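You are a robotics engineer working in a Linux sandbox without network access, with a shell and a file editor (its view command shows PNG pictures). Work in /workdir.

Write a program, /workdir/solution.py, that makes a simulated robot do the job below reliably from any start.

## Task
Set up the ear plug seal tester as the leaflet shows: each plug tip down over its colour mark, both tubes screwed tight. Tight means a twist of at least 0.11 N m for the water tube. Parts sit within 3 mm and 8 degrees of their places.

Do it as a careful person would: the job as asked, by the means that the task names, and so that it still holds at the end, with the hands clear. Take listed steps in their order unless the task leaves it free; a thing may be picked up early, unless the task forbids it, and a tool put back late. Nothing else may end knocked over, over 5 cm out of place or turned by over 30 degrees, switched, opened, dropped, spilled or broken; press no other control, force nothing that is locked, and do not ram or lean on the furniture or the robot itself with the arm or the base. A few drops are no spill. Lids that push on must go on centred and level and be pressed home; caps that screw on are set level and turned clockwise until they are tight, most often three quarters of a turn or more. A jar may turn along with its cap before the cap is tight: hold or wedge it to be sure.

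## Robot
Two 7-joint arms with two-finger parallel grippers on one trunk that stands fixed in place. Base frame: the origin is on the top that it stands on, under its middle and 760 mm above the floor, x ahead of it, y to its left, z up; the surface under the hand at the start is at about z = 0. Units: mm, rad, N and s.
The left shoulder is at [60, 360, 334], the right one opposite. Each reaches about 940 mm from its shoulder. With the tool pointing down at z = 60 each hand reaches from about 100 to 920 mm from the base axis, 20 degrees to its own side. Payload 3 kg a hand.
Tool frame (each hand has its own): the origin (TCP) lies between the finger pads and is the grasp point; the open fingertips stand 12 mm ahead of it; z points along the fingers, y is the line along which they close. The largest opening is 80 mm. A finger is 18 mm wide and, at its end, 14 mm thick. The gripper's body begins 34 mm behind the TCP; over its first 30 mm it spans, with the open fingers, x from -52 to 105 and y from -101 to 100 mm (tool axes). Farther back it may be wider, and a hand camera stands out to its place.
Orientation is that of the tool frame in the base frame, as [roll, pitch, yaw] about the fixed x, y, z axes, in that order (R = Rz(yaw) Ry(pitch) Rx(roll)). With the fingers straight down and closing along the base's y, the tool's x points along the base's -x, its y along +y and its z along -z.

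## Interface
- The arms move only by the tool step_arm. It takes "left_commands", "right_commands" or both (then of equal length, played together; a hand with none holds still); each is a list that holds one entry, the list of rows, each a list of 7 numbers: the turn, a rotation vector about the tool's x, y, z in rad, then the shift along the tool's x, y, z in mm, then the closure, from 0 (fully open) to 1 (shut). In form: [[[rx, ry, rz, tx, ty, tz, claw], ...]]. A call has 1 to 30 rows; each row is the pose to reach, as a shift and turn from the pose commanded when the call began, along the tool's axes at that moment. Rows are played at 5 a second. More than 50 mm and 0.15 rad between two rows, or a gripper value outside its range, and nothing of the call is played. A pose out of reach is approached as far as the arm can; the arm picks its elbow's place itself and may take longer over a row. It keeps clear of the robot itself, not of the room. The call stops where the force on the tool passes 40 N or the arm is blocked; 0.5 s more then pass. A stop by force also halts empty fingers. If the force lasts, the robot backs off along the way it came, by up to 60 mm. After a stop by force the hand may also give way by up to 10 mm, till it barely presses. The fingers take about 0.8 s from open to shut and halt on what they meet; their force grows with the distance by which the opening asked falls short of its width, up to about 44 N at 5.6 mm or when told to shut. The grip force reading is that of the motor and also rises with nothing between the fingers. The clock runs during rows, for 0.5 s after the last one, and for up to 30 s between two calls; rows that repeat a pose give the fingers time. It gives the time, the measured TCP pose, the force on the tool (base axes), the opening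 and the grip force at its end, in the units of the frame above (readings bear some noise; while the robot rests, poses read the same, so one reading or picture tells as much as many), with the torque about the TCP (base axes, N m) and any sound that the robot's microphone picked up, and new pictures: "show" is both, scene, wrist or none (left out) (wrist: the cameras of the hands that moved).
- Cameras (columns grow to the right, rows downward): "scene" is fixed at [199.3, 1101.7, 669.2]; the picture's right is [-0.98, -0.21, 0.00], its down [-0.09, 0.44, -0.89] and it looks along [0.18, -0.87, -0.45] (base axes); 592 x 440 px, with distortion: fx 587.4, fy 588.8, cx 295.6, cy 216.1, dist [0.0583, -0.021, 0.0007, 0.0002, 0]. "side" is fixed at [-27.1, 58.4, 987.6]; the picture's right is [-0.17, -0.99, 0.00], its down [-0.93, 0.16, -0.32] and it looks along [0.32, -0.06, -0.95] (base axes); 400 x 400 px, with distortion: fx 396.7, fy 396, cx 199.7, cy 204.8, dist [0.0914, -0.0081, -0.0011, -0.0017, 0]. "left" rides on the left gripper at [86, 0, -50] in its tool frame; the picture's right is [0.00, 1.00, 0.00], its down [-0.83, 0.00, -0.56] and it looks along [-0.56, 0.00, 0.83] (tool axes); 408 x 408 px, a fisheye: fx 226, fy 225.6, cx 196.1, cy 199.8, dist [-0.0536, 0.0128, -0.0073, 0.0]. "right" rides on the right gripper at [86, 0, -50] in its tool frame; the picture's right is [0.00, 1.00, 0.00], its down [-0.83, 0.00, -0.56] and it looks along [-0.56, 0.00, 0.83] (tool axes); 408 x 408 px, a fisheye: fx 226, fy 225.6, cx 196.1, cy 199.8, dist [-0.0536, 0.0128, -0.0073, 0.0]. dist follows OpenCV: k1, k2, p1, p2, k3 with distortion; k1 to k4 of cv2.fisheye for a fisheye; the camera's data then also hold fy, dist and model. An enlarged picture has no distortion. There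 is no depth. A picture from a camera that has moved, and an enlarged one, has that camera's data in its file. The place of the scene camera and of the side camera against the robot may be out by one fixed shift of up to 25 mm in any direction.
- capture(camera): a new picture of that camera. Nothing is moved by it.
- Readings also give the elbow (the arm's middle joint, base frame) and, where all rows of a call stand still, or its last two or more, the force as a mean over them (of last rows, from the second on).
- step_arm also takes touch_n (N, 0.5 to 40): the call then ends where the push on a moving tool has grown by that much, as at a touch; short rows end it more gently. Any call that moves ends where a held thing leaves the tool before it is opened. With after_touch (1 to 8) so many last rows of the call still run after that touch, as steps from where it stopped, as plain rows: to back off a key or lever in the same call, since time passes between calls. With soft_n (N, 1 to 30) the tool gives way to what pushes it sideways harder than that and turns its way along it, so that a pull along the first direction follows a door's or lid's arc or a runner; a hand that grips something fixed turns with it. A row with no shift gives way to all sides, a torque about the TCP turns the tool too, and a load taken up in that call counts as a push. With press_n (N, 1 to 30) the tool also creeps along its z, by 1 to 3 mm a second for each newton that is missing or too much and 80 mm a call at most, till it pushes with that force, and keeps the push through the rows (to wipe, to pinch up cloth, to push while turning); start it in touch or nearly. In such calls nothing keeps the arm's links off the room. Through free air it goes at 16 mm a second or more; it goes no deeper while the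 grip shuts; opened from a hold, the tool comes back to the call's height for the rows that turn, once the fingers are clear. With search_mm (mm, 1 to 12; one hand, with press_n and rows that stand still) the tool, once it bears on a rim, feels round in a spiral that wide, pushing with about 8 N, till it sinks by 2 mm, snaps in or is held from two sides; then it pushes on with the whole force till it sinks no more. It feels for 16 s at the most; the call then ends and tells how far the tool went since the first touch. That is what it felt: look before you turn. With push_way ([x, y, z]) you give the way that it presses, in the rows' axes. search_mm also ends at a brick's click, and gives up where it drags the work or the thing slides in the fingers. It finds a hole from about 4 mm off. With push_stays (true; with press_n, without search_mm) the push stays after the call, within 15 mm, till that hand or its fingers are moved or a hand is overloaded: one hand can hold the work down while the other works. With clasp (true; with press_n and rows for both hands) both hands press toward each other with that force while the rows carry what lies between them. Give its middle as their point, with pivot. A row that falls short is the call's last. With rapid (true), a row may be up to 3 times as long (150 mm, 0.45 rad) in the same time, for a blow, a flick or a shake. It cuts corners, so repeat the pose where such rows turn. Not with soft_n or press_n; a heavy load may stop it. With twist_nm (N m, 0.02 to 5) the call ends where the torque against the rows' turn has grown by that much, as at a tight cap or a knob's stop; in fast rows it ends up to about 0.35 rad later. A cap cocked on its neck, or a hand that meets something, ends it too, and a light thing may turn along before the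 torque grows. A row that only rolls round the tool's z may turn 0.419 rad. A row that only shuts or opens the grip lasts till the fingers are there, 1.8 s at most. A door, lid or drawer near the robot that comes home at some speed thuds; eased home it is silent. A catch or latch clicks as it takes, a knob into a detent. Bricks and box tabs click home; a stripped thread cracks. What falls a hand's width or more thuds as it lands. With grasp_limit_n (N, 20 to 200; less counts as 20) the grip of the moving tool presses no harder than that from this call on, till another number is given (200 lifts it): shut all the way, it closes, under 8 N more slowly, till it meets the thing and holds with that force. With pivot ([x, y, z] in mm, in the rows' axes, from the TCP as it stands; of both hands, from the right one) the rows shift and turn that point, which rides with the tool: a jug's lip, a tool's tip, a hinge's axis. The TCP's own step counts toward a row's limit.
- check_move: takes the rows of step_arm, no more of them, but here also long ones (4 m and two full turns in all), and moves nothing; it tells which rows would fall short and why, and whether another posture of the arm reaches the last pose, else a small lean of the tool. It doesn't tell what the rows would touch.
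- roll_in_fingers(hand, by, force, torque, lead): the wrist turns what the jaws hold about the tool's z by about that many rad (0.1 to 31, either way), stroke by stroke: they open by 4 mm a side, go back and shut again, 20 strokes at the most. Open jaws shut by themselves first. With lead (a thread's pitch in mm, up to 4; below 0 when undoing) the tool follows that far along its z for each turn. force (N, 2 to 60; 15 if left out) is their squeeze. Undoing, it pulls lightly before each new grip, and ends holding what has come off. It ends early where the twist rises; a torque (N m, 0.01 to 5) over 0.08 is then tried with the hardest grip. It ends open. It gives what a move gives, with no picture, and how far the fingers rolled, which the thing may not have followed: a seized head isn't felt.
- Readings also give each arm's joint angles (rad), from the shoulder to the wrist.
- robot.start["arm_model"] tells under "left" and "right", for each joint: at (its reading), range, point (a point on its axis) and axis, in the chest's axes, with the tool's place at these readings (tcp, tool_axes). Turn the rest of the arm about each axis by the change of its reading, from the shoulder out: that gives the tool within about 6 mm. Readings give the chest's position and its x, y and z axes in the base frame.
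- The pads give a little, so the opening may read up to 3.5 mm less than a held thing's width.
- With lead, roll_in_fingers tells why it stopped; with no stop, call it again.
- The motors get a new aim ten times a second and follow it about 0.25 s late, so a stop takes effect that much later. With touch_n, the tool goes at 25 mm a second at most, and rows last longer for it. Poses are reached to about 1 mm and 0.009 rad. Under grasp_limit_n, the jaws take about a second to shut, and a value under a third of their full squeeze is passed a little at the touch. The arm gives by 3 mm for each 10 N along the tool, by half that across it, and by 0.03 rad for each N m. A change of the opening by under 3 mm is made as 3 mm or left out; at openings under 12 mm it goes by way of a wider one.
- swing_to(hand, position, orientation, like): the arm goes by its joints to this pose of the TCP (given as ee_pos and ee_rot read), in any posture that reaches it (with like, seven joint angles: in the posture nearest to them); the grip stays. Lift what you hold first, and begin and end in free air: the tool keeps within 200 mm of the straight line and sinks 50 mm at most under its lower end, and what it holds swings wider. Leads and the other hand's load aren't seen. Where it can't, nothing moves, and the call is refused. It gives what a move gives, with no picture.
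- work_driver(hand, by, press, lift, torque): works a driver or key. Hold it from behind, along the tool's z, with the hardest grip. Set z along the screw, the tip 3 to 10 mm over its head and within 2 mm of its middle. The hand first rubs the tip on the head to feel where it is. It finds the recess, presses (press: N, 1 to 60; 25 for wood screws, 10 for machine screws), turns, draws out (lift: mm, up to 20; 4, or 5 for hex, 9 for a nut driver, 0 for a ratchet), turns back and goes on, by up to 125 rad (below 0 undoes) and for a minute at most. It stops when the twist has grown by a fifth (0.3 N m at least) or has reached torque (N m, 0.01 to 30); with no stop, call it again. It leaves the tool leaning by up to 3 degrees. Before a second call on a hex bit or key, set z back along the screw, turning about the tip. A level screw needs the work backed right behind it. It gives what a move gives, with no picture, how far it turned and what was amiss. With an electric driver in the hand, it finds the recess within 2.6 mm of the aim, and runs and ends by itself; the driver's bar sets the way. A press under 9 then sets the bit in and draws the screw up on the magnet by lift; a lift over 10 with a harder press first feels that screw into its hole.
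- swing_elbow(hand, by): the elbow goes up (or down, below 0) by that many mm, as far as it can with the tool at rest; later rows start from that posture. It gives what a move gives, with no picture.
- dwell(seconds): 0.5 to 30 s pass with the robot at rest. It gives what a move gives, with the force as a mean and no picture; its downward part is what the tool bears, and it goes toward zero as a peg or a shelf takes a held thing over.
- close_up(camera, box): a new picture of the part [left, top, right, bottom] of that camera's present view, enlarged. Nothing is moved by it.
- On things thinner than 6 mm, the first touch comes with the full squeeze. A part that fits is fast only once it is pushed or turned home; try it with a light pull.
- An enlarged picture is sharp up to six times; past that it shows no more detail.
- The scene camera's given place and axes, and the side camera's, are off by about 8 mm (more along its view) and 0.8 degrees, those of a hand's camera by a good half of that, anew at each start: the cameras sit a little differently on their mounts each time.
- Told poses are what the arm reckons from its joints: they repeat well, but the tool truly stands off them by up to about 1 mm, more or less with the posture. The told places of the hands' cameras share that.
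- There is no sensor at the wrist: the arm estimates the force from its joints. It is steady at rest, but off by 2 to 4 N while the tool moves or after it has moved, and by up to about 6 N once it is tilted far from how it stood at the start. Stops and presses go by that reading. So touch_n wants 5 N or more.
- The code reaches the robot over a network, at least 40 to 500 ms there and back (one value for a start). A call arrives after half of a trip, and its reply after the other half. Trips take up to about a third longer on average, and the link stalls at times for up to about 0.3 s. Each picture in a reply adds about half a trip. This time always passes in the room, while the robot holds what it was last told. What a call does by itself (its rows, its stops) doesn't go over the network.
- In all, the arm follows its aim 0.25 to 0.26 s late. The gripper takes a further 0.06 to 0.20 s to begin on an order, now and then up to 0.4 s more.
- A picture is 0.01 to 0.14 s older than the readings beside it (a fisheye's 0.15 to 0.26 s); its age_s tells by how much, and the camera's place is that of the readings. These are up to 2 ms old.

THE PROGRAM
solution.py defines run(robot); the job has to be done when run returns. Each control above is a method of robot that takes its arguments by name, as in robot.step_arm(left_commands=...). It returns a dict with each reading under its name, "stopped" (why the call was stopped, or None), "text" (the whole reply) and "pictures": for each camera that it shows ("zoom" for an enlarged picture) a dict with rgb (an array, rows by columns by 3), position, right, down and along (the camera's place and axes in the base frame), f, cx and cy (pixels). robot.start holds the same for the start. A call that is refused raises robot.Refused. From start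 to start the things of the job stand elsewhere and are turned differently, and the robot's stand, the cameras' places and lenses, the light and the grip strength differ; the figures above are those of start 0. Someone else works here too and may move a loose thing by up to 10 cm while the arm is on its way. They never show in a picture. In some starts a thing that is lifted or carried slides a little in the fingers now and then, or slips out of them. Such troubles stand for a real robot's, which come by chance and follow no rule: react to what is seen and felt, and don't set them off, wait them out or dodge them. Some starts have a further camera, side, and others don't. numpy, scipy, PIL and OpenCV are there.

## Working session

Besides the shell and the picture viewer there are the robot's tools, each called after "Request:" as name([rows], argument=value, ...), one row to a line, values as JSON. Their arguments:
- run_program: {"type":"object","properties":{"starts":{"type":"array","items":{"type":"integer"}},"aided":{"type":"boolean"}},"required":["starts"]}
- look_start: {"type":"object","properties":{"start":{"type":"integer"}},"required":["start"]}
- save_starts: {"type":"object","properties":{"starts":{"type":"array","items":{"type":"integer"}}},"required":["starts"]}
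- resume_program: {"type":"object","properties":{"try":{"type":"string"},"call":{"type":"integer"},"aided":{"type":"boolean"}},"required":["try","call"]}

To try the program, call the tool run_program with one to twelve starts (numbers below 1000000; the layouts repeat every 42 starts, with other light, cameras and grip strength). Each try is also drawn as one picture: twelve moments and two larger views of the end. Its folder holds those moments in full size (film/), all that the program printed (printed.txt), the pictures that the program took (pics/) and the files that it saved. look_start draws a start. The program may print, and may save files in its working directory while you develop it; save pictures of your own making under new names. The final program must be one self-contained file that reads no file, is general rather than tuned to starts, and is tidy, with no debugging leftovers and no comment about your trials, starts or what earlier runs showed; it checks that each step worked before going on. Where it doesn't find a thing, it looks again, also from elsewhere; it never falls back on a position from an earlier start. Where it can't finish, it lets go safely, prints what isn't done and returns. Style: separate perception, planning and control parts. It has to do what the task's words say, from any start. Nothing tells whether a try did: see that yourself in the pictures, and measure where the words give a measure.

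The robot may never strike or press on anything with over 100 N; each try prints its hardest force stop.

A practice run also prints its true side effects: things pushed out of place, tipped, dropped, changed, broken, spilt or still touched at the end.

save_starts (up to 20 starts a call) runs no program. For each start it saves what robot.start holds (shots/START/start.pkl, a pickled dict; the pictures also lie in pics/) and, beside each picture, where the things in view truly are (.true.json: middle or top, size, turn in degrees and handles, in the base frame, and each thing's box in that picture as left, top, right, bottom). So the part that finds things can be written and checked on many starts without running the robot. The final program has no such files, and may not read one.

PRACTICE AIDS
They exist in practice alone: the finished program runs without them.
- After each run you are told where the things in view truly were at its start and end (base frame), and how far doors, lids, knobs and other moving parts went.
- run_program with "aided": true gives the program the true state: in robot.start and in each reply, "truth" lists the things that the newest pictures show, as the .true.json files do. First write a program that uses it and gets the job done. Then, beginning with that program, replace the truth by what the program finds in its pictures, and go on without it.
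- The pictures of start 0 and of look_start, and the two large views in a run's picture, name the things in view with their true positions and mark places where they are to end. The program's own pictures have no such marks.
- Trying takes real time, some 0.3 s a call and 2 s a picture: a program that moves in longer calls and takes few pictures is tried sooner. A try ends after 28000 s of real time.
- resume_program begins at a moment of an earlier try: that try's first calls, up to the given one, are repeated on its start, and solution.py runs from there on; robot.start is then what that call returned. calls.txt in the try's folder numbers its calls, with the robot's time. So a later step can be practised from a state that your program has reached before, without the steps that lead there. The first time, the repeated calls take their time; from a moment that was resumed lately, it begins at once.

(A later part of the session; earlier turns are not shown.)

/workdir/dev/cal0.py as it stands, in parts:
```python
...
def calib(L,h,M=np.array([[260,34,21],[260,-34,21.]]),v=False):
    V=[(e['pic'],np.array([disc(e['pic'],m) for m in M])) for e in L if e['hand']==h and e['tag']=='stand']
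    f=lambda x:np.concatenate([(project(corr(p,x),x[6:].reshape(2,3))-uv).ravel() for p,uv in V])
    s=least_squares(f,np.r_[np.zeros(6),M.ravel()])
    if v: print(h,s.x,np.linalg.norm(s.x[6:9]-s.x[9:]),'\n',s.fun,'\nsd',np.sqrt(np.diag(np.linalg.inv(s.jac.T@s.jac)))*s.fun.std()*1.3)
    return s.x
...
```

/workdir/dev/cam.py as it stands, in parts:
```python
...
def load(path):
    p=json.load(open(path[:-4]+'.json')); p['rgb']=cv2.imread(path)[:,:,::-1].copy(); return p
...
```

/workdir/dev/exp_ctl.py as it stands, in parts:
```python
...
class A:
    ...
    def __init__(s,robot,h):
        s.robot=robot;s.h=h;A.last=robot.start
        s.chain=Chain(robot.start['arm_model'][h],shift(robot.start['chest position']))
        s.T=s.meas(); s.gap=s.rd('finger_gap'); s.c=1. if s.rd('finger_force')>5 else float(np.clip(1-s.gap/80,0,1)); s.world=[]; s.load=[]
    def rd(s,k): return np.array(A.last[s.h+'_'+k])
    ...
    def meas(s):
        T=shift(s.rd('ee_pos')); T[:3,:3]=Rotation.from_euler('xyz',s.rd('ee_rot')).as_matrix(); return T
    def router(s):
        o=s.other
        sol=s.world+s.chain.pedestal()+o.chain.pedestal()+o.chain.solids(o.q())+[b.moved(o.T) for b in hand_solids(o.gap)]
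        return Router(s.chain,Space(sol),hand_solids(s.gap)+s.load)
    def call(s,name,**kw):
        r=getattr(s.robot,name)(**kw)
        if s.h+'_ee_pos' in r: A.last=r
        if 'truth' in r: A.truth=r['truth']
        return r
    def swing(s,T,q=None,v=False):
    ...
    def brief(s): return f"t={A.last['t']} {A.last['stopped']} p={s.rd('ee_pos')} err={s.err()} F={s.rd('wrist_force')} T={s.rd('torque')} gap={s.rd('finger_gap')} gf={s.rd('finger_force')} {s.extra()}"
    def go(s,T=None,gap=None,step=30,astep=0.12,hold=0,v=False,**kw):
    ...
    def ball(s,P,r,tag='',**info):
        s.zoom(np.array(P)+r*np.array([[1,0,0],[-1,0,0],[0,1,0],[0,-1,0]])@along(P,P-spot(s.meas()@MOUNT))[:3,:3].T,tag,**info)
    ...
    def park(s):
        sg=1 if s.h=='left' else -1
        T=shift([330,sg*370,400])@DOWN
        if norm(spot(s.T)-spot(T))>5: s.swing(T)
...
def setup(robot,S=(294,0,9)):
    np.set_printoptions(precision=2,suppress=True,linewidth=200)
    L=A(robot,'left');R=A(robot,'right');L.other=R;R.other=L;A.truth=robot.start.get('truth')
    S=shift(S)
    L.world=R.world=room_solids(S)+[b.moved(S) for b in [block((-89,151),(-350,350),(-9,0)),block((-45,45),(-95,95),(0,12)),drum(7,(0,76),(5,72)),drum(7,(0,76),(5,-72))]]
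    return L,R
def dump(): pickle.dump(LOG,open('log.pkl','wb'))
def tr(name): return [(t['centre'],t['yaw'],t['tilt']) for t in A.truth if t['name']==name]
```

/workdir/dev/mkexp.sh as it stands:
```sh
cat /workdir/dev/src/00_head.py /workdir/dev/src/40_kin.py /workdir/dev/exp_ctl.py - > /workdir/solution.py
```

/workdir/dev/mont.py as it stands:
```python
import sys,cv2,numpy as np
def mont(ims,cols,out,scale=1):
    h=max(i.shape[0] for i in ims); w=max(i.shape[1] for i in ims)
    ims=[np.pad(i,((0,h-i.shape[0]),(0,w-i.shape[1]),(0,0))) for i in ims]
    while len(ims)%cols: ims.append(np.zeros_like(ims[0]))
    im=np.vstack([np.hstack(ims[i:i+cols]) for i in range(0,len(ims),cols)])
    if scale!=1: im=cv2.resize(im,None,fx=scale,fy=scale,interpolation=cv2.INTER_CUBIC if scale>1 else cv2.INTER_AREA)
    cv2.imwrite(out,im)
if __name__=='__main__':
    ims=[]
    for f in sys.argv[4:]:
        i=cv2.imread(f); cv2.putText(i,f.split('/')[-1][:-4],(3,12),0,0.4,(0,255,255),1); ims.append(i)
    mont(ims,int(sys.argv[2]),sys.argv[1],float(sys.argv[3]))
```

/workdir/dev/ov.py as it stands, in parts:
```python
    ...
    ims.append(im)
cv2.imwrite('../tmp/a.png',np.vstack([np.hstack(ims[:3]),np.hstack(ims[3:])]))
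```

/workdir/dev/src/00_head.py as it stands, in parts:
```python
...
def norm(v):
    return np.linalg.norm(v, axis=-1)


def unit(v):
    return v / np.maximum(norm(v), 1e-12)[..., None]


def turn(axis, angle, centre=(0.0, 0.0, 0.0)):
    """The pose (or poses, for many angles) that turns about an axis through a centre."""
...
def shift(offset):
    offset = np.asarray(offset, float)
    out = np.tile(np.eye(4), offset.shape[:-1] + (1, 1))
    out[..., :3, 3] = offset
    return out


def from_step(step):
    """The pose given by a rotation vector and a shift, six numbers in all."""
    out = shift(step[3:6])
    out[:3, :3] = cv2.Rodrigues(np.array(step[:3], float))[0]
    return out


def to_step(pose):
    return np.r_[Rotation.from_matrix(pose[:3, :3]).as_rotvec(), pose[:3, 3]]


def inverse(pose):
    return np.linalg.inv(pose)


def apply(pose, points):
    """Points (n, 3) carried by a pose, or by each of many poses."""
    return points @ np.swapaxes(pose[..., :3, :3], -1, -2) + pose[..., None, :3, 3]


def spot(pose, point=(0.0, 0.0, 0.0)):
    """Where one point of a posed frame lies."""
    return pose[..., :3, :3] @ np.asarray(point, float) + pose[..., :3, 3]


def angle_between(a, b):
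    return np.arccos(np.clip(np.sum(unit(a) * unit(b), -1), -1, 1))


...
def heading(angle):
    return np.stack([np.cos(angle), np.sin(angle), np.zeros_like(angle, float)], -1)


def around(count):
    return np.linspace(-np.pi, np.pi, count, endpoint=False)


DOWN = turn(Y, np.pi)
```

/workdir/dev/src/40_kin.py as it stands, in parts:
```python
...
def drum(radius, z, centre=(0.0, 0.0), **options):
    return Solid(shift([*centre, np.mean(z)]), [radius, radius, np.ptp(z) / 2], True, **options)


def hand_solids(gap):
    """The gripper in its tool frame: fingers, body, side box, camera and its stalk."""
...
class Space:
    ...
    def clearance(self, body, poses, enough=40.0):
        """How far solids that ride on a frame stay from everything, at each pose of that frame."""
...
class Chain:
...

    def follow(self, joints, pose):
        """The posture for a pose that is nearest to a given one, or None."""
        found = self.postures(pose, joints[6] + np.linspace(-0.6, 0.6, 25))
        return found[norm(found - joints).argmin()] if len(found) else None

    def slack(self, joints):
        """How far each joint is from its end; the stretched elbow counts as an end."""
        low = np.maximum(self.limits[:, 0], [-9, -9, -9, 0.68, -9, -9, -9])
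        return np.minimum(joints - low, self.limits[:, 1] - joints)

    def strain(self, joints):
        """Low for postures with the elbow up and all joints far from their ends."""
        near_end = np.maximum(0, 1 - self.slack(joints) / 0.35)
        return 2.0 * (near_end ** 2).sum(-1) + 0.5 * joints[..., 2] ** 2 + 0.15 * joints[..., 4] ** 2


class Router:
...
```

View /workdir/tmp/a.png

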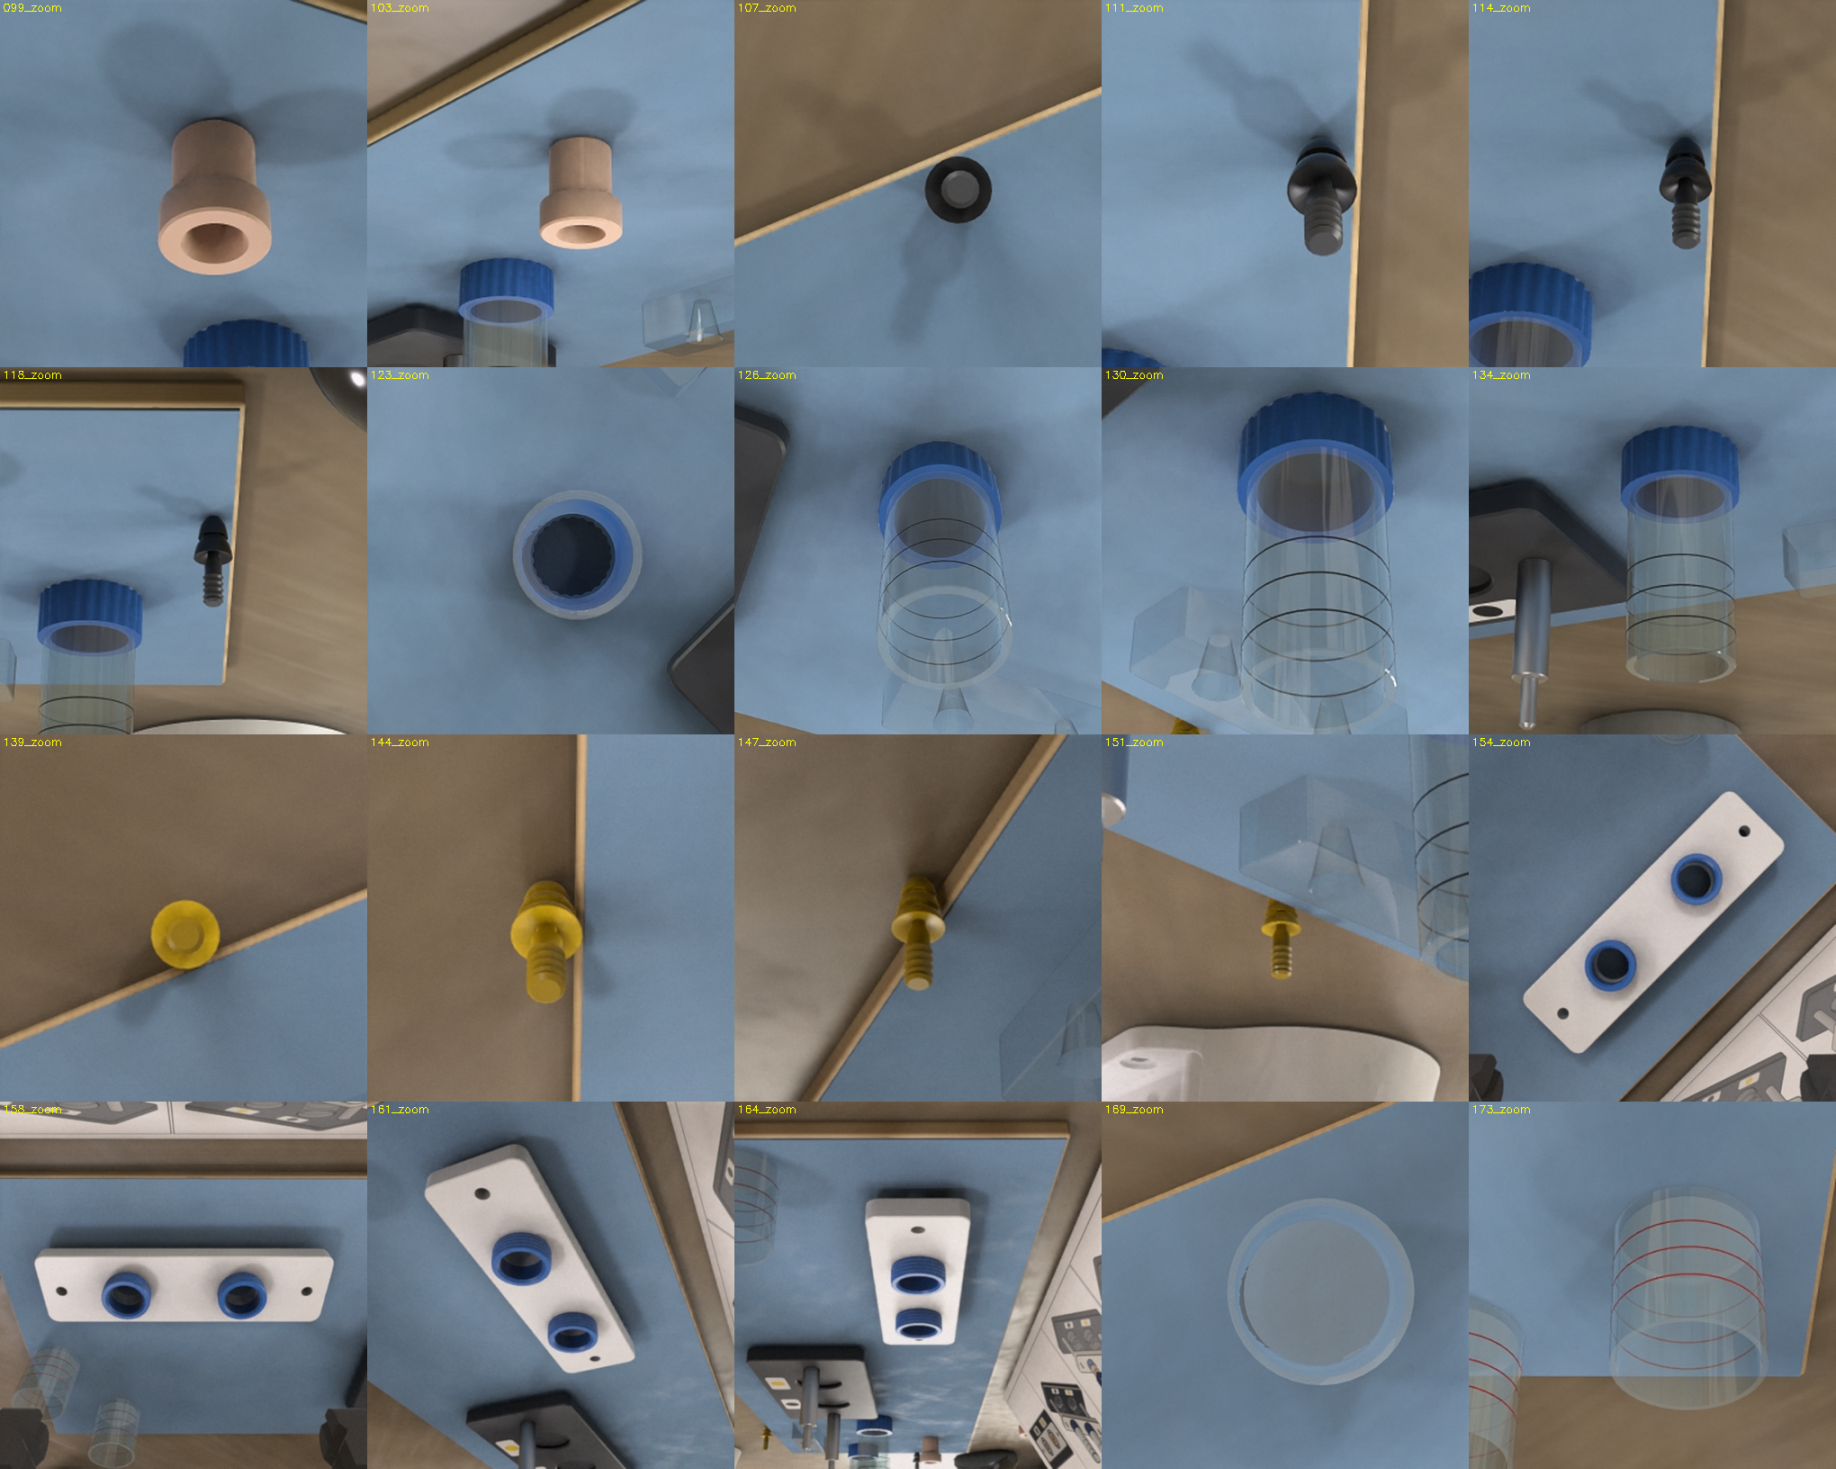

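```bash
cd /workdir/dev; cat > src/20_edges.py <<'E'


# ======================================================================================
# Perception
# ======================================================================================

MOUNT = shift([86.2, 0, -50.2]) @ turn(Y, -0.598) @ turn(Z, np.pi / 2)
ORIENTATIONS = 12


def sample(image, uv):
    flat = uv.reshape(len(uv), -1, 2).astype(np.float32)
    return cv2.remap(image, flat, None, cv2.INTER_LINEAR).reshape(uv.shape[:-1] + image.shape[2:])


class Picture:
    """A picture without distortion, its camera's pose, and the solids that may hide things in it."""

    def __init__(self, rgb, pose, focal, centre, blinds=()):
        self.rgb, self.pose, self.focal = rgb.astype(np.float32), pose, focal
        self.centre, self.blinds = np.asarray(centre, float), list(blinds)
        self.size = np.array(rgb.shape[1::-1])
        self._slopes = {}

    @property
    def eye(self):
        return spot(self.pose)

    def project(self, points):
        local = (points - self.eye) @ self.pose[:3, :3]
        return self.centre + self.focal * local[..., :2] / np.maximum(local[..., 2:], 1.0)

    def on_level(self, uv, height):
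        """The points at a height that are seen at the given pixels."""
        flat = (np.asarray(uv, float) - self.centre) / self.focal
        ray = flat @ self.pose[:3, :2].T + self.pose[:3, 2]
        return self.eye + ray * ((height - self.eye[2]) / np.minimum(ray[..., 2:], -1e-3))

    def scale(self, point):
        """Pixels to a millimetre at a point."""
        return self.focal / max((point - self.eye) @ self.pose[:3, 2], 1.0)

    def shows(self, points):
        uv = self.project(points)
        seen = ((uv > 2) & (uv < self.size - 3)).all(-1)
        for blind in self.blinds:
            seen &= ~blind.cuts(self.eye, points)
        return seen

    def normals(self, points, tangents):
        run = unit(self.project(points + 0.05 * tangents) - self.project(points))
        return run[:, ::-1] * [1, -1]

    def slopes(self, blur):
        """Colour gradients along columns and rows, in units of the picture's grain."""
        if blur not in self._slopes:
            smooth = cv2.GaussianBlur(np.sqrt(self.rgb + 10), (0, 0), blur)
            dx, dy = (cv2.Sobel(smooth, cv2.CV_32F, i, 1 - i, scale=1 / 8) for i in (1, 0))
            size = norm(np.dstack([dx, dy]))
            grain = np.percentile(size[size > 0], 30) + 0.002
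            self._slopes[blur] = dx / grain, dy / grain
        return self._slopes[blur]

    def match(self, points, tangents, reach):
        """For points on a model's edges: the nearest strong image edges, their normals and weights."""
        uv, normal = self.project(points), self.normals(points, tangents)
        steps = np.arange(-np.ceil(reach) - 1, np.ceil(reach) + 1.1, 0.5)
        dx, dy = (sample(g, uv[:, None] + steps[:, None] * normal[:, None]) for g in self.slopes(1.0))
        nx, ny = normal.T[:, :, None, None]
        across, astray = norm(dx * nx + dy * ny), norm(dy * nx - dx * ny)
        strength = np.maximum(across - 1.5 * astray - 0.7, 0)[:, 1:-1]
        before, here, after = across[:, :-2], across[:, 1:-1], across[:, 2:]
        merit = np.log1p(strength) * (here >= before) * (here > after) * np.exp(-0.7 * (steps[1:-1] / reach) ** 2)
        best = np.arange(len(uv)), merit.argmax(1)
        peak = 0.25 * (after - before)[best] / np.maximum((2 * here - before - after)[best], 1e-6)
        weight = (strength / (strength + 2.5))[best] * (merit[best] > 0)
        return uv + (steps[1:-1][best[1]] + np.clip(peak, -0.5, 0.5))[:, None] * normal, normal, weight


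def seen_edges(shape, pose, picture):
    """Points and tangents, in the shape's frame, of the edges that a picture should show."""
    points, tangents = shape.edges(spot(inverse(pose), picture.eye))
    seen = picture.shows(apply(pose, points))
    return points[seen], tangents[seen]


def edge_errors(shape, pose, picture, reach):
    """Matches a shape's edges; returns the weights and a function that gives a pose's pixel errors."""
    points, tangents = seen_edges(shape, pose, picture)
    if not len(points):
        return np.zeros(0), lambda other: np.zeros(0)
    target, normal, weight = picture.match(apply(pose, points), tangents @ pose[:3, :3].T, reach)
    return weight, lambda other: np.sum((picture.project(apply(other, points)) - target) * normal, 1)


def robust_solve(errors, weights, priors, start, tolerance):
    """Gauss-Newton steps on weighted pixel errors, with outliers faded out, and on plain priors."""
    values = np.array(start, float)
    jacobian = None
    for _ in range(5):
        residual = np.r_[errors(values), priors(values)]
        if jacobian is None:
            jacobian = np.stack([(np.r_[errors(values + d), priors(values + d)] - residual) / 1e-4
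                                 for d in 1e-4 * np.eye(len(values))], 1)
        trust = np.ones(len(residual))
        trust[:len(weights)] = weights / (1 + (residual[:len(weights)] / tolerance) ** 2) ** 2
        normal = jacobian.T @ (jacobian * trust[:, None]) + 1e-6 * np.eye(len(values))
        values -= np.linalg.solve(normal, jacobian.T @ (trust * residual))
    return values
E
cat > src/10_curves.py <<'E'


def circle(radius, z, centre=(0.0, 0.0), count=36):
    """Points and tangents of a level circle."""
    out = heading(around(count))
    return np.array([*centre, z]) + radius * out, np.cross(Z, out)


def line(a, b, spacing):
    a, b = np.array(a, float), np.array(b, float)
    count = max(1, round(norm(b - a) / spacing))
    return a + (np.arange(count)[:, None] + 0.5) / count * (b - a), np.tile(unit(b - a), (count, 1))


def oblong(half, corner, z, spacing, centre=(0.0, 0.0)):
    """The straight sides of a level rectangle with rounded corners."""
    (hx, hy), middle = half, np.array([*centre, z])
    ends = [([s * hx, corner - hy, 0], [s * hx, hy - corner, 0]) for s in (-1, 1)]
    ends += [([corner - hx, s * hy, 0], [hx - corner, s * hy, 0]) for s in (-1, 1)]
    return joined([line(middle + a, middle + b, spacing) for a, b in ends])


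def flanks(low, high, eye, spacing, centre=(0.0, 0.0)):
    """The two outlines of a cone's wall between two (z, radius) pairs, as seen from the eye."""
    (z0, r0), (z1, r1), middle = low, high, np.array([*centre, 0.0])
    offset = eye - middle
    cosine = (r0 + (r1 - r0) * (eye[2] - z0) / (z1 - z0)) / max(np.hypot(*offset[:2]), 1e-6)
    if abs(cosine) >= 1:
        return np.zeros((0, 3)), np.zeros((0, 3))
    sides = heading(np.arctan2(offset[1], offset[0]) + np.array([-1, 1]) * np.arccos(cosine))
    return joined([line(middle + r0 * s + z0 * Z, middle + r1 * s + z1 * Z, spacing) for s in sides])


def joined(curves):
    return tuple(np.concatenate(column) for column in zip(*curves))
E
cat > lib.py <<'E'
import glob,pickle,os,time,sys
for _f in sorted(glob.glob('/workdir/dev/src/*.py')): exec(compile(open(_f).read(),_f,'exec'))
np.set_printoptions(precision=2,suppress=True,linewidth=170)
from mont import mont
def campose(p):
    T=shift(p['position']); T[:3,:3]=Rotation.from_matrix(np.array([p['right'],p['down'],p['along']]).T).as_matrix(); return T
def draw(pic,items,k=1,txt=''):
    im=cv2.resize(np.clip(pic.rgb[:,:,::-1],0,255).astype(np.uint8),None,fx=k,fy=k,interpolation=cv2.INTER_CUBIC)
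    for n,(sh,T) in enumerate(items):
        P,_=seen_edges(sh,T,pic)
        for u in (pic.project(apply(T,P))+0.5)*k-0.5: cv2.circle(im,(int(u[0]*16),int(u[1]*16)),10,(0,255,0),-1,cv2.LINE_AA,4)
    for i,t in enumerate(txt.split('\n')): cv2.putText(im,t,(3,13+14*i),0,0.45,(0,255,255),1,cv2.LINE_AA)
    return im
E
cat > meas1.py <<'E'
from lib import *
class Sh:
    def __init__(s,fn,d): s.fn=fn; s.d=d
    def edges(s,eye): return s.fn(eye,**s.d)
def stand(eye,lx,ly,lw,ll,dr,px,py,pr,pz,qr,rr,top):
    c=[]
    for s in (-1,1):
        c+=[circle(dr,top+.2,(lx,s*ly),24),oblong((lw,ll),3,top+.2,lw/3.1,(lx,s*ly)),circle(pr,pz,(px,s*py),20),flanks((63,qr),(74,qr),eye,2,(px,s*py)),flanks((20,pr),(56,pr),eye,4,(px,s*py)),circle(rr,top,(px,s*ly))]
    P,Tn=oblong((45,95),9,top,6); out=np.where(abs(Tn[:,:1])>.5,Y,X)*np.sign(P); far=np.sum((EYE[0]-P)*out,1)<0
    return joined(c+[(P[far],Tn[far])])
EYE=[None]
def freefit(fn,d,free,T0,pics,base,mount,cal=True,reaches=(14,8,5,3,2,2),dof=6):
    d=dict(d); x=np.r_[np.zeros(12),[d[k] for k in free]]
    def un(x): return mount@from_step(x[:6]),T0@from_step(x[6:12]),{**d,**dict(zip(free,x[12:]))}
    for reach in reaches:
        M,T,dd=un(x); ms=[]
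        for p,b in zip(pics,base):
            p.pose=b@M; eye=spot(inverse(T),p.eye); EYE[0]=eye; P,Tn=fn(eye,**dd); ms.append((eye,)+p.match(apply(T,P),Tn@T[:3,:3].T,reach))
        def err(x):
            M,T,dd=un(x); o=[]
            for p,b,m in zip(pics,base,ms):
                p.pose=b@M; EYE[0]=m[0]; o.append(np.sum((p.project(apply(T,fn(m[0],**dd)[0]))-m[1])*m[2],1))
            return np.concatenate(o)
        w=np.concatenate([m[3] for m in ms]); x0=np.r_[np.zeros(12),[d[k] for k in free]]
        pw=np.r_[np.full(6,0 if cal else 1e6),1e-1,1e-1,1e-1 if dof==6 else 1e5,0,0,0,np.full(len(free),1 if reach<6 else 100)]
        x=robust_solve(err,w,lambda x:(x-x0)*pw,x,reach/2)
    e=err(x); return un(x)+(x,np.average(np.minimum(abs(e),1),weights=w))
D=dict(lx=-28.5,ly=32.5,lw=8.3,ll=17,dr=6,px=5,py=72,pr=7,pz=60,qr=3,rr=18.5,top=12)
def mk(e): p=e['pic']; return Picture(p['rgb'],campose(p),p['f'],(p['cx'],p['cy']))
if __name__=='__main__':
    import cal0
    L=pickle.load(open('../runs/008_start1/log.pkl','rb')); ims=[]; out={}
    for h in ('left','right'):
        E=[e for e in L if e['hand']==h and e['tag']=='stand']
        for e in E: print(h,spot(campose(e['pic']))-spot(e['tool']@MOUNT),1000*to_step(campose(e['pic'])@inverse(e['tool']@MOUNT))[:3])
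        x=cal0.calib(L,h); M0=MOUNT@from_step(np.r_[x[3:6]/1000,x[:3]]); print(x)
        for mode in ('cam','tcp'):
            pics=[mk(e) for e in E]; base=[campose(e['pic'])@inverse(MOUNT) for e in E]
            if mode=='tcp':
                for b,e in zip(base,E): b[:3,3]=spot(e['tool'])
            M,T,d,x,r=freefit(stand,D,[k for k in D if k!='top'],shift([294,0,9]),pics,base,M0)
            print(h,mode,x[:3]*1000,x[3:6],x[6:9]*1000,spot(T),{k:round(float(v),2) for k,v in d.items()},round(r,3))
            out[h,mode]=M
    pickle.dump(out,open('../tmp/cal8.pkl','wb'))
    for p in pics: EYE[0]=spot(inverse(T),p.eye); ims.append(draw(p,[(Sh(stand,d),T)],1.4))
    mont(ims,3,'../tmp/a.png')
E
python3 meas1.py
```

```text
left [ 0.21 -0.06  0.77] [ 1.04 -0.2  -0.83]
left [0.   0.06 0.3 ] [ 0.39 -1.57 -2.15]
left [ 0.2  -0.17  0.53] [ 0.48 -0.54 -1.56]
left [ 0.27 -0.1   0.2 ] [ 0.6  -1.17 -2.68]
left [ 0.33 -0.06  0.55] [ 0.65 -3.19 -1.84]
left [-0.07  0.09  0.35] [ 1.1  -1.71 -2.01]
[  1.86  -4.8    1.73  -8.94  -3.86   1.63 263.85  34.56  23.41 263.6  -32.97  23.35]Traceback (most recent call last):
  File "/workdir/dev/meas1.py", line 41, in <module>
    M,T,d,x,r=freefit(stand,D,[k for k in D if k!='top'],shift([294,0,9]),pics,base,M0)
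              ~~~~~~~^^^^^^^^^^^^^^^^^^^^^^^^^^^^^^^^^^^^^^^^^^^^^^^^^^^^^^^^^^^^^^^^^^
  File "/workdir/dev/meas1.py", line 26, in freefit
    x=robust_solve(err,w,lambda x:(x-x0)*pw,x,reach/2)
  File "/workdir/dev/src/20_edges.py", line 101, in robust_solve
    residual = np.r_[errors(values), priors(values)]
                     ~~~~~~^^^^^^^^
  File "/workdir/dev/meas1.py", line 22, in err
    p.pose=b@M; EYE[0]=m[0]; o.append(np.sum((p.project(apply(T,fn(m[0],**dd)[0]))-m[1])*m[2],1))
                                              ~~~~~~~~~~~~~~~~~~~~~~~~~~~~~~~~~~~~^~~~~
ValueError: operands could not be broadcast together with shapes (362,2) (358,2) 
```

```bash
cd /workdir/dev; python3 - <<'E'
s=open('meas1.py').read()
s=s.replace("class Sh:","import lib\n_line=lib.line\ndef fl(a,b,sp): return _line(a,b,norm(np.array(b,float)-a)/10)\nlib.line=fl\nclass Sh:")
s=s.replace("shift([294,0,9]),pics,base,M0)","shift([x0[6]+29.5,(x0[7]+x0[10])/2,x0[8]-12]),pics,base,M0,reaches=(6,4,3,3,2,2))").replace("print(x)\n","print(x); x0=x\n").replace("ly=32.5","ly=34").replace("lx=-28.5","lx=-29.5").replace("py=72","py=75")
open('meas1.py','w').write(s)
E
python3 meas1.py
```

```text
left [ 0.21 -0.06  0.77] [ 1.04 -0.2  -0.83]
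left [0.   0.06 0.3 ] [ 0.39 -1.57 -2.15]
left [ 0.2  -0.17  0.53] [ 0.48 -0.54 -1.56]
left [ 0.27 -0.1   0.2 ] [ 0.6  -1.17 -2.68]
left [ 0.33 -0.06  0.55] [ 0.65 -3.19 -1.84]
left [-0.07  0.09  0.35] [ 1.1  -1.71 -2.01]
[  1.86  -4.8    1.73  -8.94  -3.86   1.63 263.85  34.56  23.41 263.6  -32.97  23.35]
left cam [4.51 0.51 0.25] [-0.11  1.17 -0.1 ] [ 2.84  7.73 -3.41] [294.75   0.66  10.7 ] {'lx': -31.2, 'ly': 33.76, 'lw': 8.19, 'll': 17.14, 'dr': 5.73, 'px': 2.29, 'py': 73.58, 'pr': 6.41, 'pz': 56.36, 'qr': 2.62, 'rr': 18.87, 'top': 12.0} 0.474
left tcp [ 5.85  2.05 -0.65] [-0.56  1.29 -0.03] [ 1.46 10.74 -2.04] [294.34   0.68  10.13] {'lx': -31.18, 'ly': 33.77, 'lw': 8.18, 'll': 17.15, 'dr': 5.73, 'px': 2.27, 'py': 73.49, 'pr': 6.4, 'pz': 56.57, 'qr': 2.49, 'rr': 18.8, 'top': 12.0} 0.467
right [ 1.09 -0.89 -0.56] [-0.44 -1.41 -1.47]
right [ 1.5  -1.02 -0.57] [-0.17 -1.4  -1.5 ]
right [ 1.1  -0.89 -0.5 ] [ 0.17 -1.24 -1.58]
right [ 1.2 -0.9 -0.4] [-0.32 -1.52 -0.61]
right [ 1.04 -1.01 -0.43] [-0.62 -2.23 -2.35]
right [ 1.14 -0.42 -0.42] [-1.   -1.86 -2.33]
[ -4.85   1.6   -1.6   10.37  -5.85  -2.76 264.62  33.12  21.34 264.6  -34.78  21.43]
right cam [-0.73  1.29  0.84] [-0.37 -0.19 -0.35] [-0.18  1.17 -0.75] [295.61  -0.85   8.97] {'lx': -31.07, 'ly': 33.99, 'lw': 8.13, 'll': 17.12, 'dr': 5.94, 'px': 2.89, 'py': 73.92, 'pr': 6.45, 'pz': 56.58, 'qr': 2.94, 'rr': 19.36, 'top': 12.0} 0.347
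right tcp [-2.86  0.69  1.73] [-0.4  -0.43 -1.11] [ 0.58  0.22 -1.5 ] [294.37   0.11   9.8 ] {'lx': -31.09, 'ly': 34.05, 'lw': 8.14, 'll': 17.14, 'dr': 5.94, 'px': 2.93, 'py': 74.13, 'pr': 6.47, 'pz': 56.46, 'qr': 2.95, 'rr': 19.42, 'top': 12.0} 0.333
```

View /workdir/tmp/a.png

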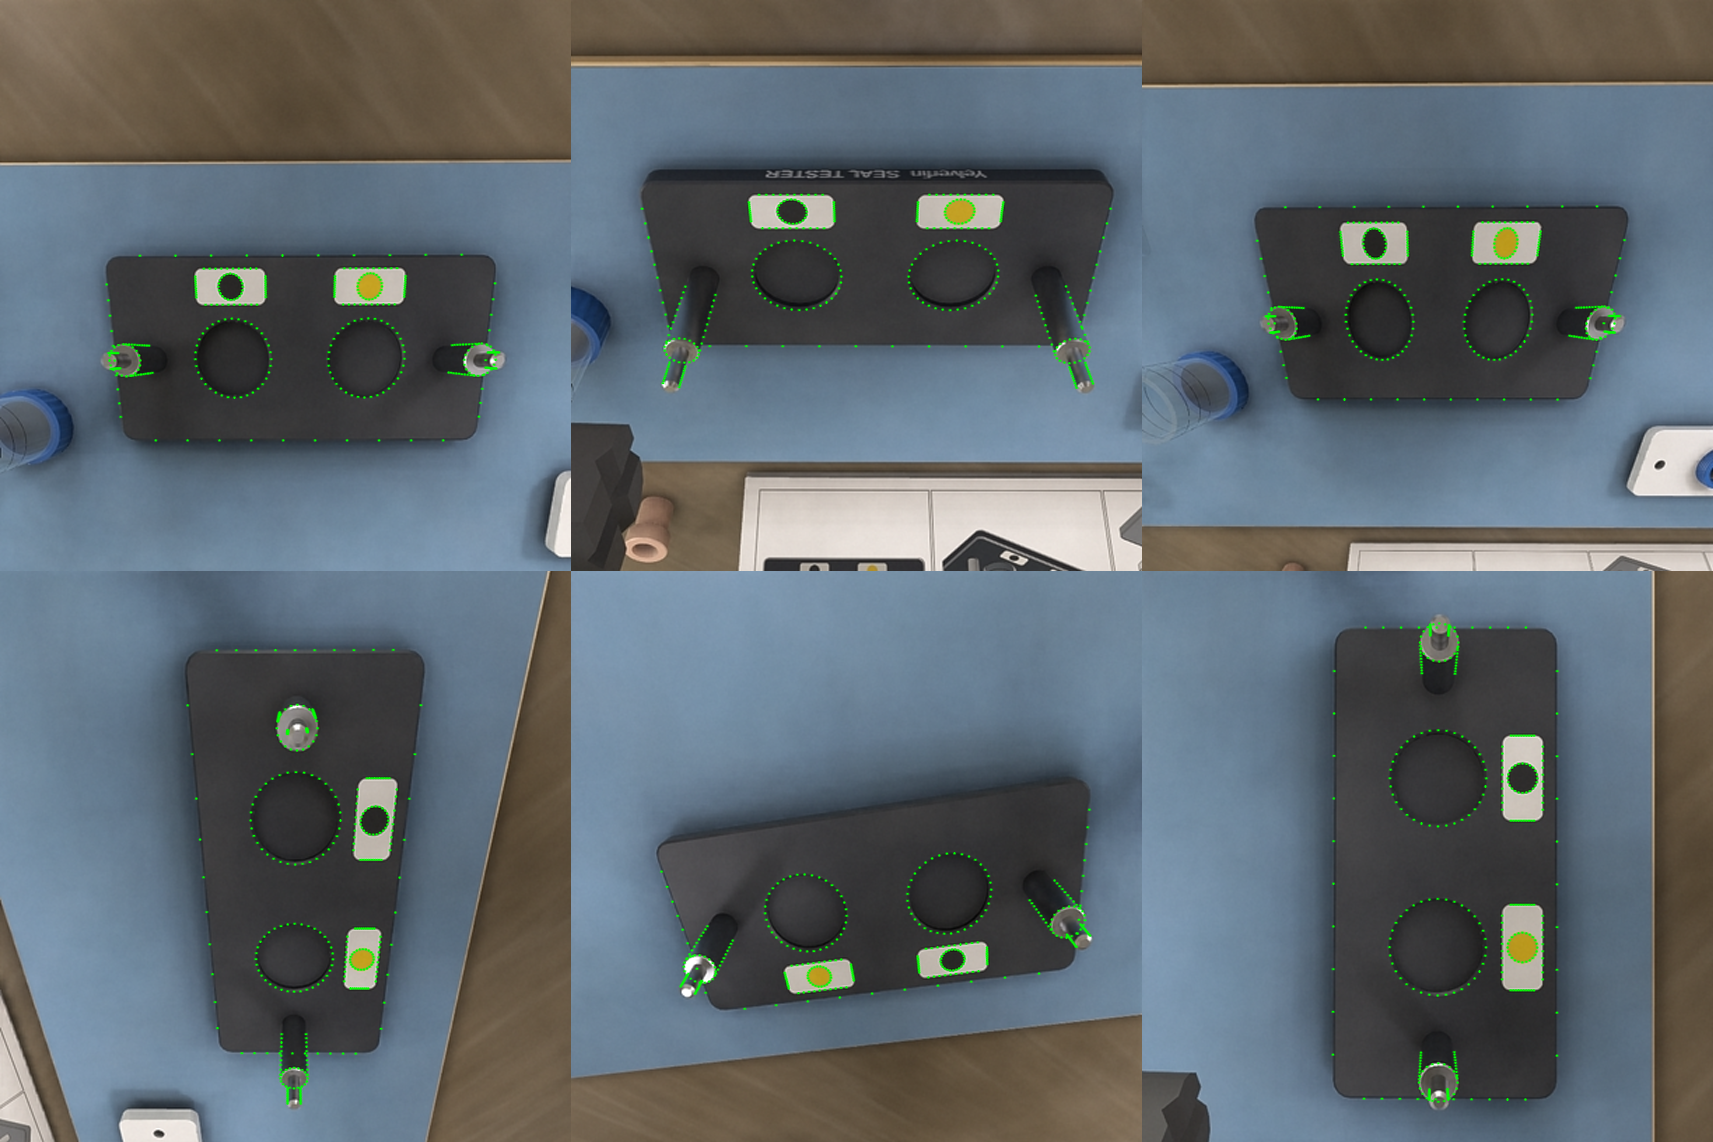

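```bash
cd /workdir/dev; cat > meas2.py <<'E'
from lib import *
L=pickle.load(open('../runs/008_start1/log.pkl','rb')); C=pickle.load(open('../tmp/cal8.pkl','rb'))
def mk(e): p=e['pic']; b=campose(p)@inverse(MOUNT); b[:3,3]=spot(e['tool']); return Picture(p['rgb'],b@C[e['hand'],'tcp'],p['f'],(p['cx'],p['cy']))
def plane(p,o,u,v,ur,vr,k,step):
    U,V=np.meshgrid(np.arange(*ur,1/k),np.arange(vr[1],vr[0],-1/k)); im=sample(p.rgb,p.project(o+U[...,None]*u+V[...,None]*v))[:,:,::-1].astype(np.uint8).copy(); g=im.copy()
    for a in range(int(np.ceil(ur[0]/step))*step,ur[1],step): x=int((a-ur[0])*k); cv2.line(g,(x,0),(x,999),(0,255,0)); cv2.putText(im,str(a),(x+1,10),0,0.33,(0,255,255)); cv2.putText(g,str(a),(x+1,10),0,0.33,(0,255,255))
    for a in range(int(np.ceil(vr[0]/step))*step,vr[1],step): y=int((vr[1]-a)*k); cv2.line(g,(0,y),(1999,y),(0,255,0)); cv2.putText(im,str(a),(0,y-1),0,0.33,(0,255,255)); cv2.putText(g,str(a),(0,y-1),0,0.33,(0,255,255))
    return cv2.addWeighted(im,0.8,g,0.2,0)
if __name__=='__main__':
  ims=[]
  for tag,h,i,o,r,H in [('canal','right',-1,[394.2,-249,9.5],18,34),('plug','right',2,[377.2,-342,9.5],18,34),('plug','left',2,[200.2,-217,.5],18,34),('tube','right',3,[332.2,-146,9.5],46,84),('cup','right',-1,[240,287,9.5],30,50)]:
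    p=mk([e for e in L if e['tag']==tag and e['hand']==h][i]); o=np.array(o); u=unit(np.cross(Z,p.eye-o)); print(tag,np.degrees(angle_between(Z,p.eye-o)))
    ims.append(plane(p,o,u,Z,(-r,r),(H-2*r,H),540/2/r,2 if r<20 else 5))
  e=[e for e in L if e['tag']=='finger' and e['hand']=='right'][0]; p=mk(e); T=p.pose@inverse(C['right','tcp'])
  ims.append(plane(p,spot(T,[9,0,0]),T[:3,1],-T[:3,2],(-25,25),(-15,35),540/50,5))
  mont(ims,3,'../tmp/a.png')
E
python3 meas2.py
```

```text
canal 63.589118325381776
plug 48.89468410753333
plug 49.809257750175476
tube 60.79058517922378
cup 62.97938736733228
```

View /workdir/tmp/a.png

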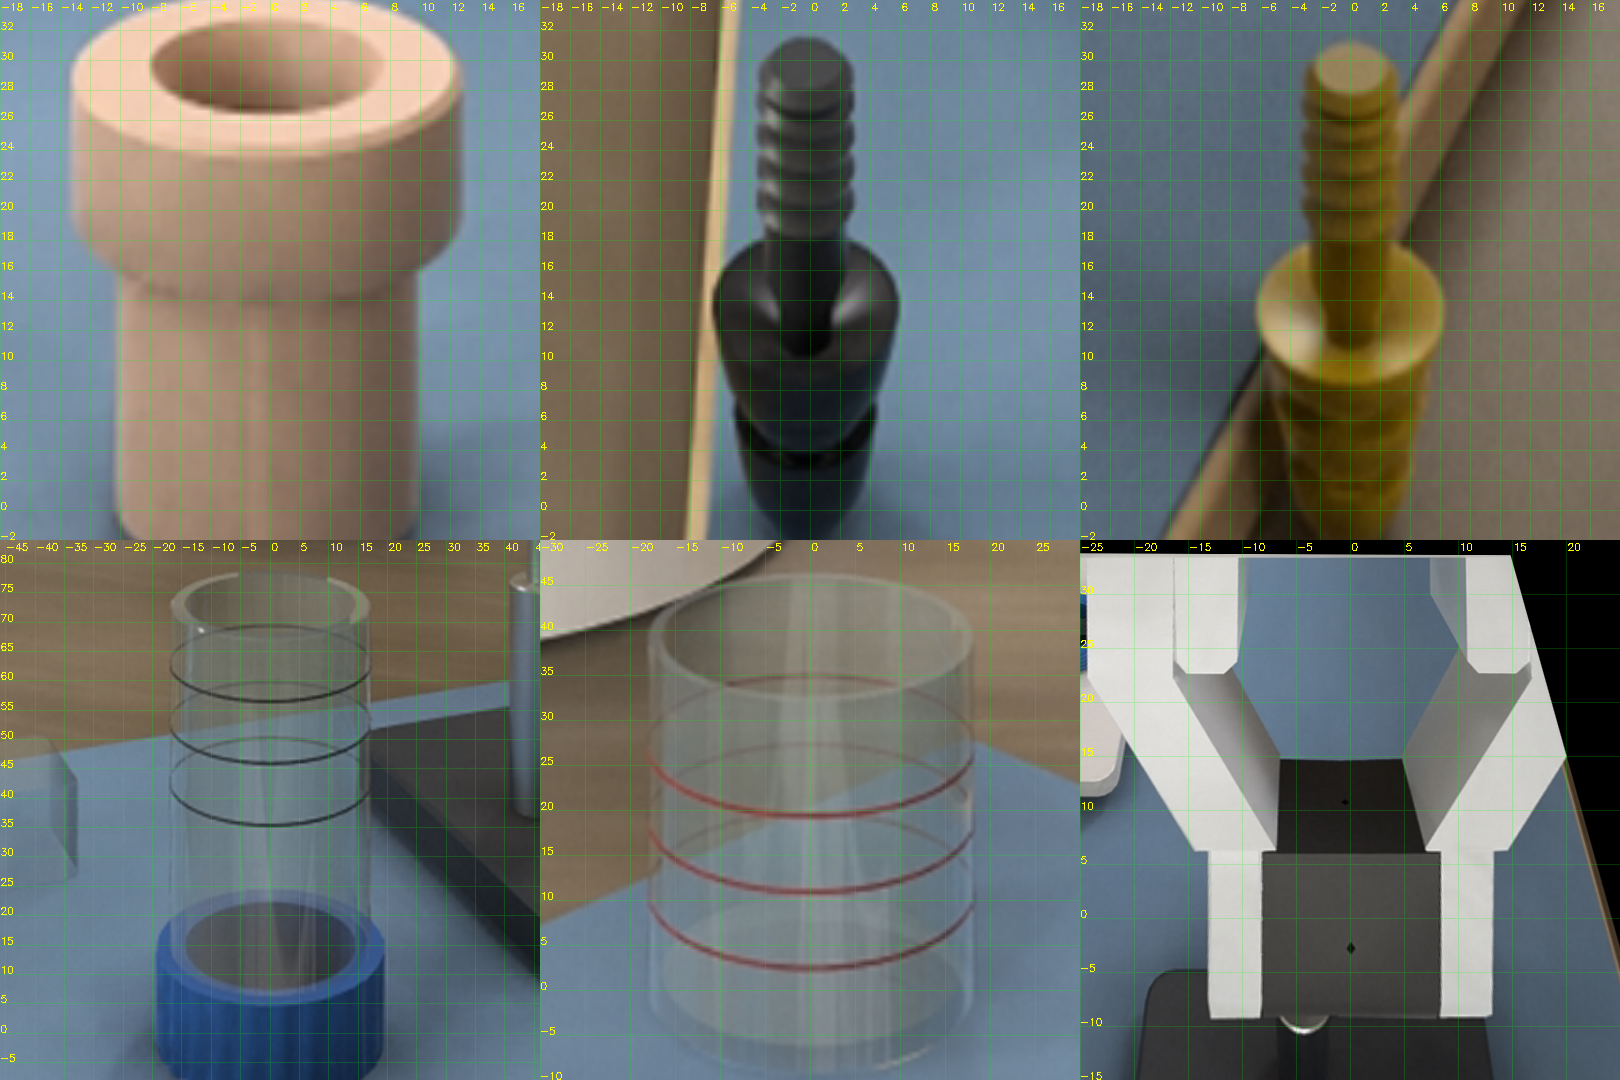

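```bash
cd /workdir/dev; python3 - <<'E'
s=open('src/40_kin.py').read()
old=s[s.index("    def follow("):s.index("    def slack(")]
new='''    def follow(self, joints, pose):
        """The posture that the arm slides into when its tool goes straight to a pose, or None."""
        for _ in range(40):
            links = np.array(self.links(joints))
            tool = links[-1] @ self.tool_at
            error = np.r_[to_step(pose @ inverse(tool))[:3], (spot(pose) - spot(tool)) / 300]
            if norm(error) < 1e-3:
                return joints if self.slack(joints).min() > 0 else None
            axes = np.einsum("nij,nj->ni", links[:, :3, :3], self.axes)
            arms = spot(tool) - np.einsum("nij,nj->ni", links[:, :3, :3], self.points) - spot(links)
            jacobian = np.c_[axes, np.cross(axes, arms) / 300]
            step = jacobian @ np.linalg.solve(jacobian.T @ jacobian + 1e-3 * np.eye(6), error)
            joints = joints + step * min(1, 0.2 / norm(step))
        return None

'''
open('src/40_kin.py','w').write(s.replace(old,new))
E
cat >> exp_ctl.py <<'E'
def topyaw(a,P,ys=None,cost=None,up=60):
    ys=around(24) if ys is None else np.array(ys); R=a.router()
    T=shift(P)@turn(Z,ys)@DOWN; cl=R.space.clearance(hand_solids(a.gap),T)
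    b=a.best(shift([0,0,up])@T,np.maximum(0,12-cl)*0.3+(0 if cost is None else cost))
    assert a.swing(b[1],b[2]); return shift([0,0,-up])@b[1]
def up(a,d,**k): return a.go(shift([0,0,d])@a.T,**k)
def pick(a,P,w,name,ys=None,lim=20):
    a.go(gap=w); T=topyaw(a,P,ys); a.go(T,step=15,hold=2); a.go(gap=0,hold=1,grasp_limit_n=lim,v='grip '+name); up(a,90,v='lift'); print(tr(name))
def inhand(a,r,dz=10): a.ball(spot(a.T,[0,0,dz]),r,'inhand')
E
sh mkexp.sh <<'E'
def run(robot):
    L,R=setup(robot)
    L.world+=[drum(20,(9,83),(332,-146)),drum(20,(9,83),(308,-297))]
    L.park();R.park()
    a=L
    pick(a,[381,230,28],66,'tester deck',[np.pi/2,-np.pi/2],200); inhand(a,70); print(tr('tester deck'))
    T=topyaw(a,[297,0,101],[np.pi/2,-np.pi/2],up=50); a.go(T,step=15,hold=3,v='over'); inhand(a,70); print(tr('tester deck'))
    up(a,-28,step=2,touch_n=8,v='insert'); print(tr('tester deck'))
    a.go(hold=10,press_n=10,v='press'); print(tr('tester deck'))
    a.go(gap=66,hold=1,v='open'); up(a,70,v='up'); inhand(a,70,70); print(tr('tester deck'))
    a.park(); a=R
    pick(a,[394,-249,39],44,'model ear canal'); inhand(a,25); print(tr('model ear canal'))
    T=topyaw(a,[297,-34,119],up=40); a.go(T,step=15,hold=3,v='over'); inhand(a,35,25); print(tr('model ear canal'))
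    up(a,-26,step=2,touch_n=6,v='insert'); print(tr('model ear canal'))
    a.go(hold=10,press_n=20,v='press'); print(tr('model ear canal'))
    a.go(gap=44,hold=1,v='open'); up(a,60,v='up'); inhand(a,30,60); print(tr('model ear canal'))
    pick(a,[377,-342,39],24,'test ear plug'); inhand(a,22); print(tr('test ear plug'))
    T=topyaw(a,[297,-34,128],up=40); a.go(T,step=15,hold=3,v='over'); inhand(a,30,25); print(tr('test ear plug'))
    for i in range(12):
        up(a,-2,step=1,hold=2,v='step'); print(tr('test ear plug'))
        if a.rd('wrist_force')[2]>25: break
    inhand(a,22)
    up(a,7,step=1,hold=2,v='pull'); print(tr('test ear plug'))
    up(a,-4,step=1,hold=2,v='back'); print(tr('test ear plug'))
    a.go(gap=24,hold=1,v='open'); up(a,60,v='up'); inhand(a,30,70); print(tr('test ear plug'))
    del L.world[-2]
    pick(a,[332,-146,70],54,'water tube',lim=200); inhand(a,45,30); print(tr('water tube'))
    T=topyaw(a,[297,-34,175],up=30); a.go(T,step=15,hold=3,v='over'); inhand(a,40,60); print(tr('water tube'))
    up(a,-42,step=2,touch_n=6,v='insert'); print(tr('water tube')); inhand(a,40,60)
    for i in range(3):
        a.call('roll_in_fingers',hand='right',by=6.3,force=20,torque=0.2,lead=2.5); a.T=a.meas(); print(a.brief(),tr('water tube'))
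    up(a,60,v='up'); inhand(a,50,90); print(tr('water tube'),tr('tester stand'),tr('tester deck'))
    dump()
E
```

```text
(no output)
```

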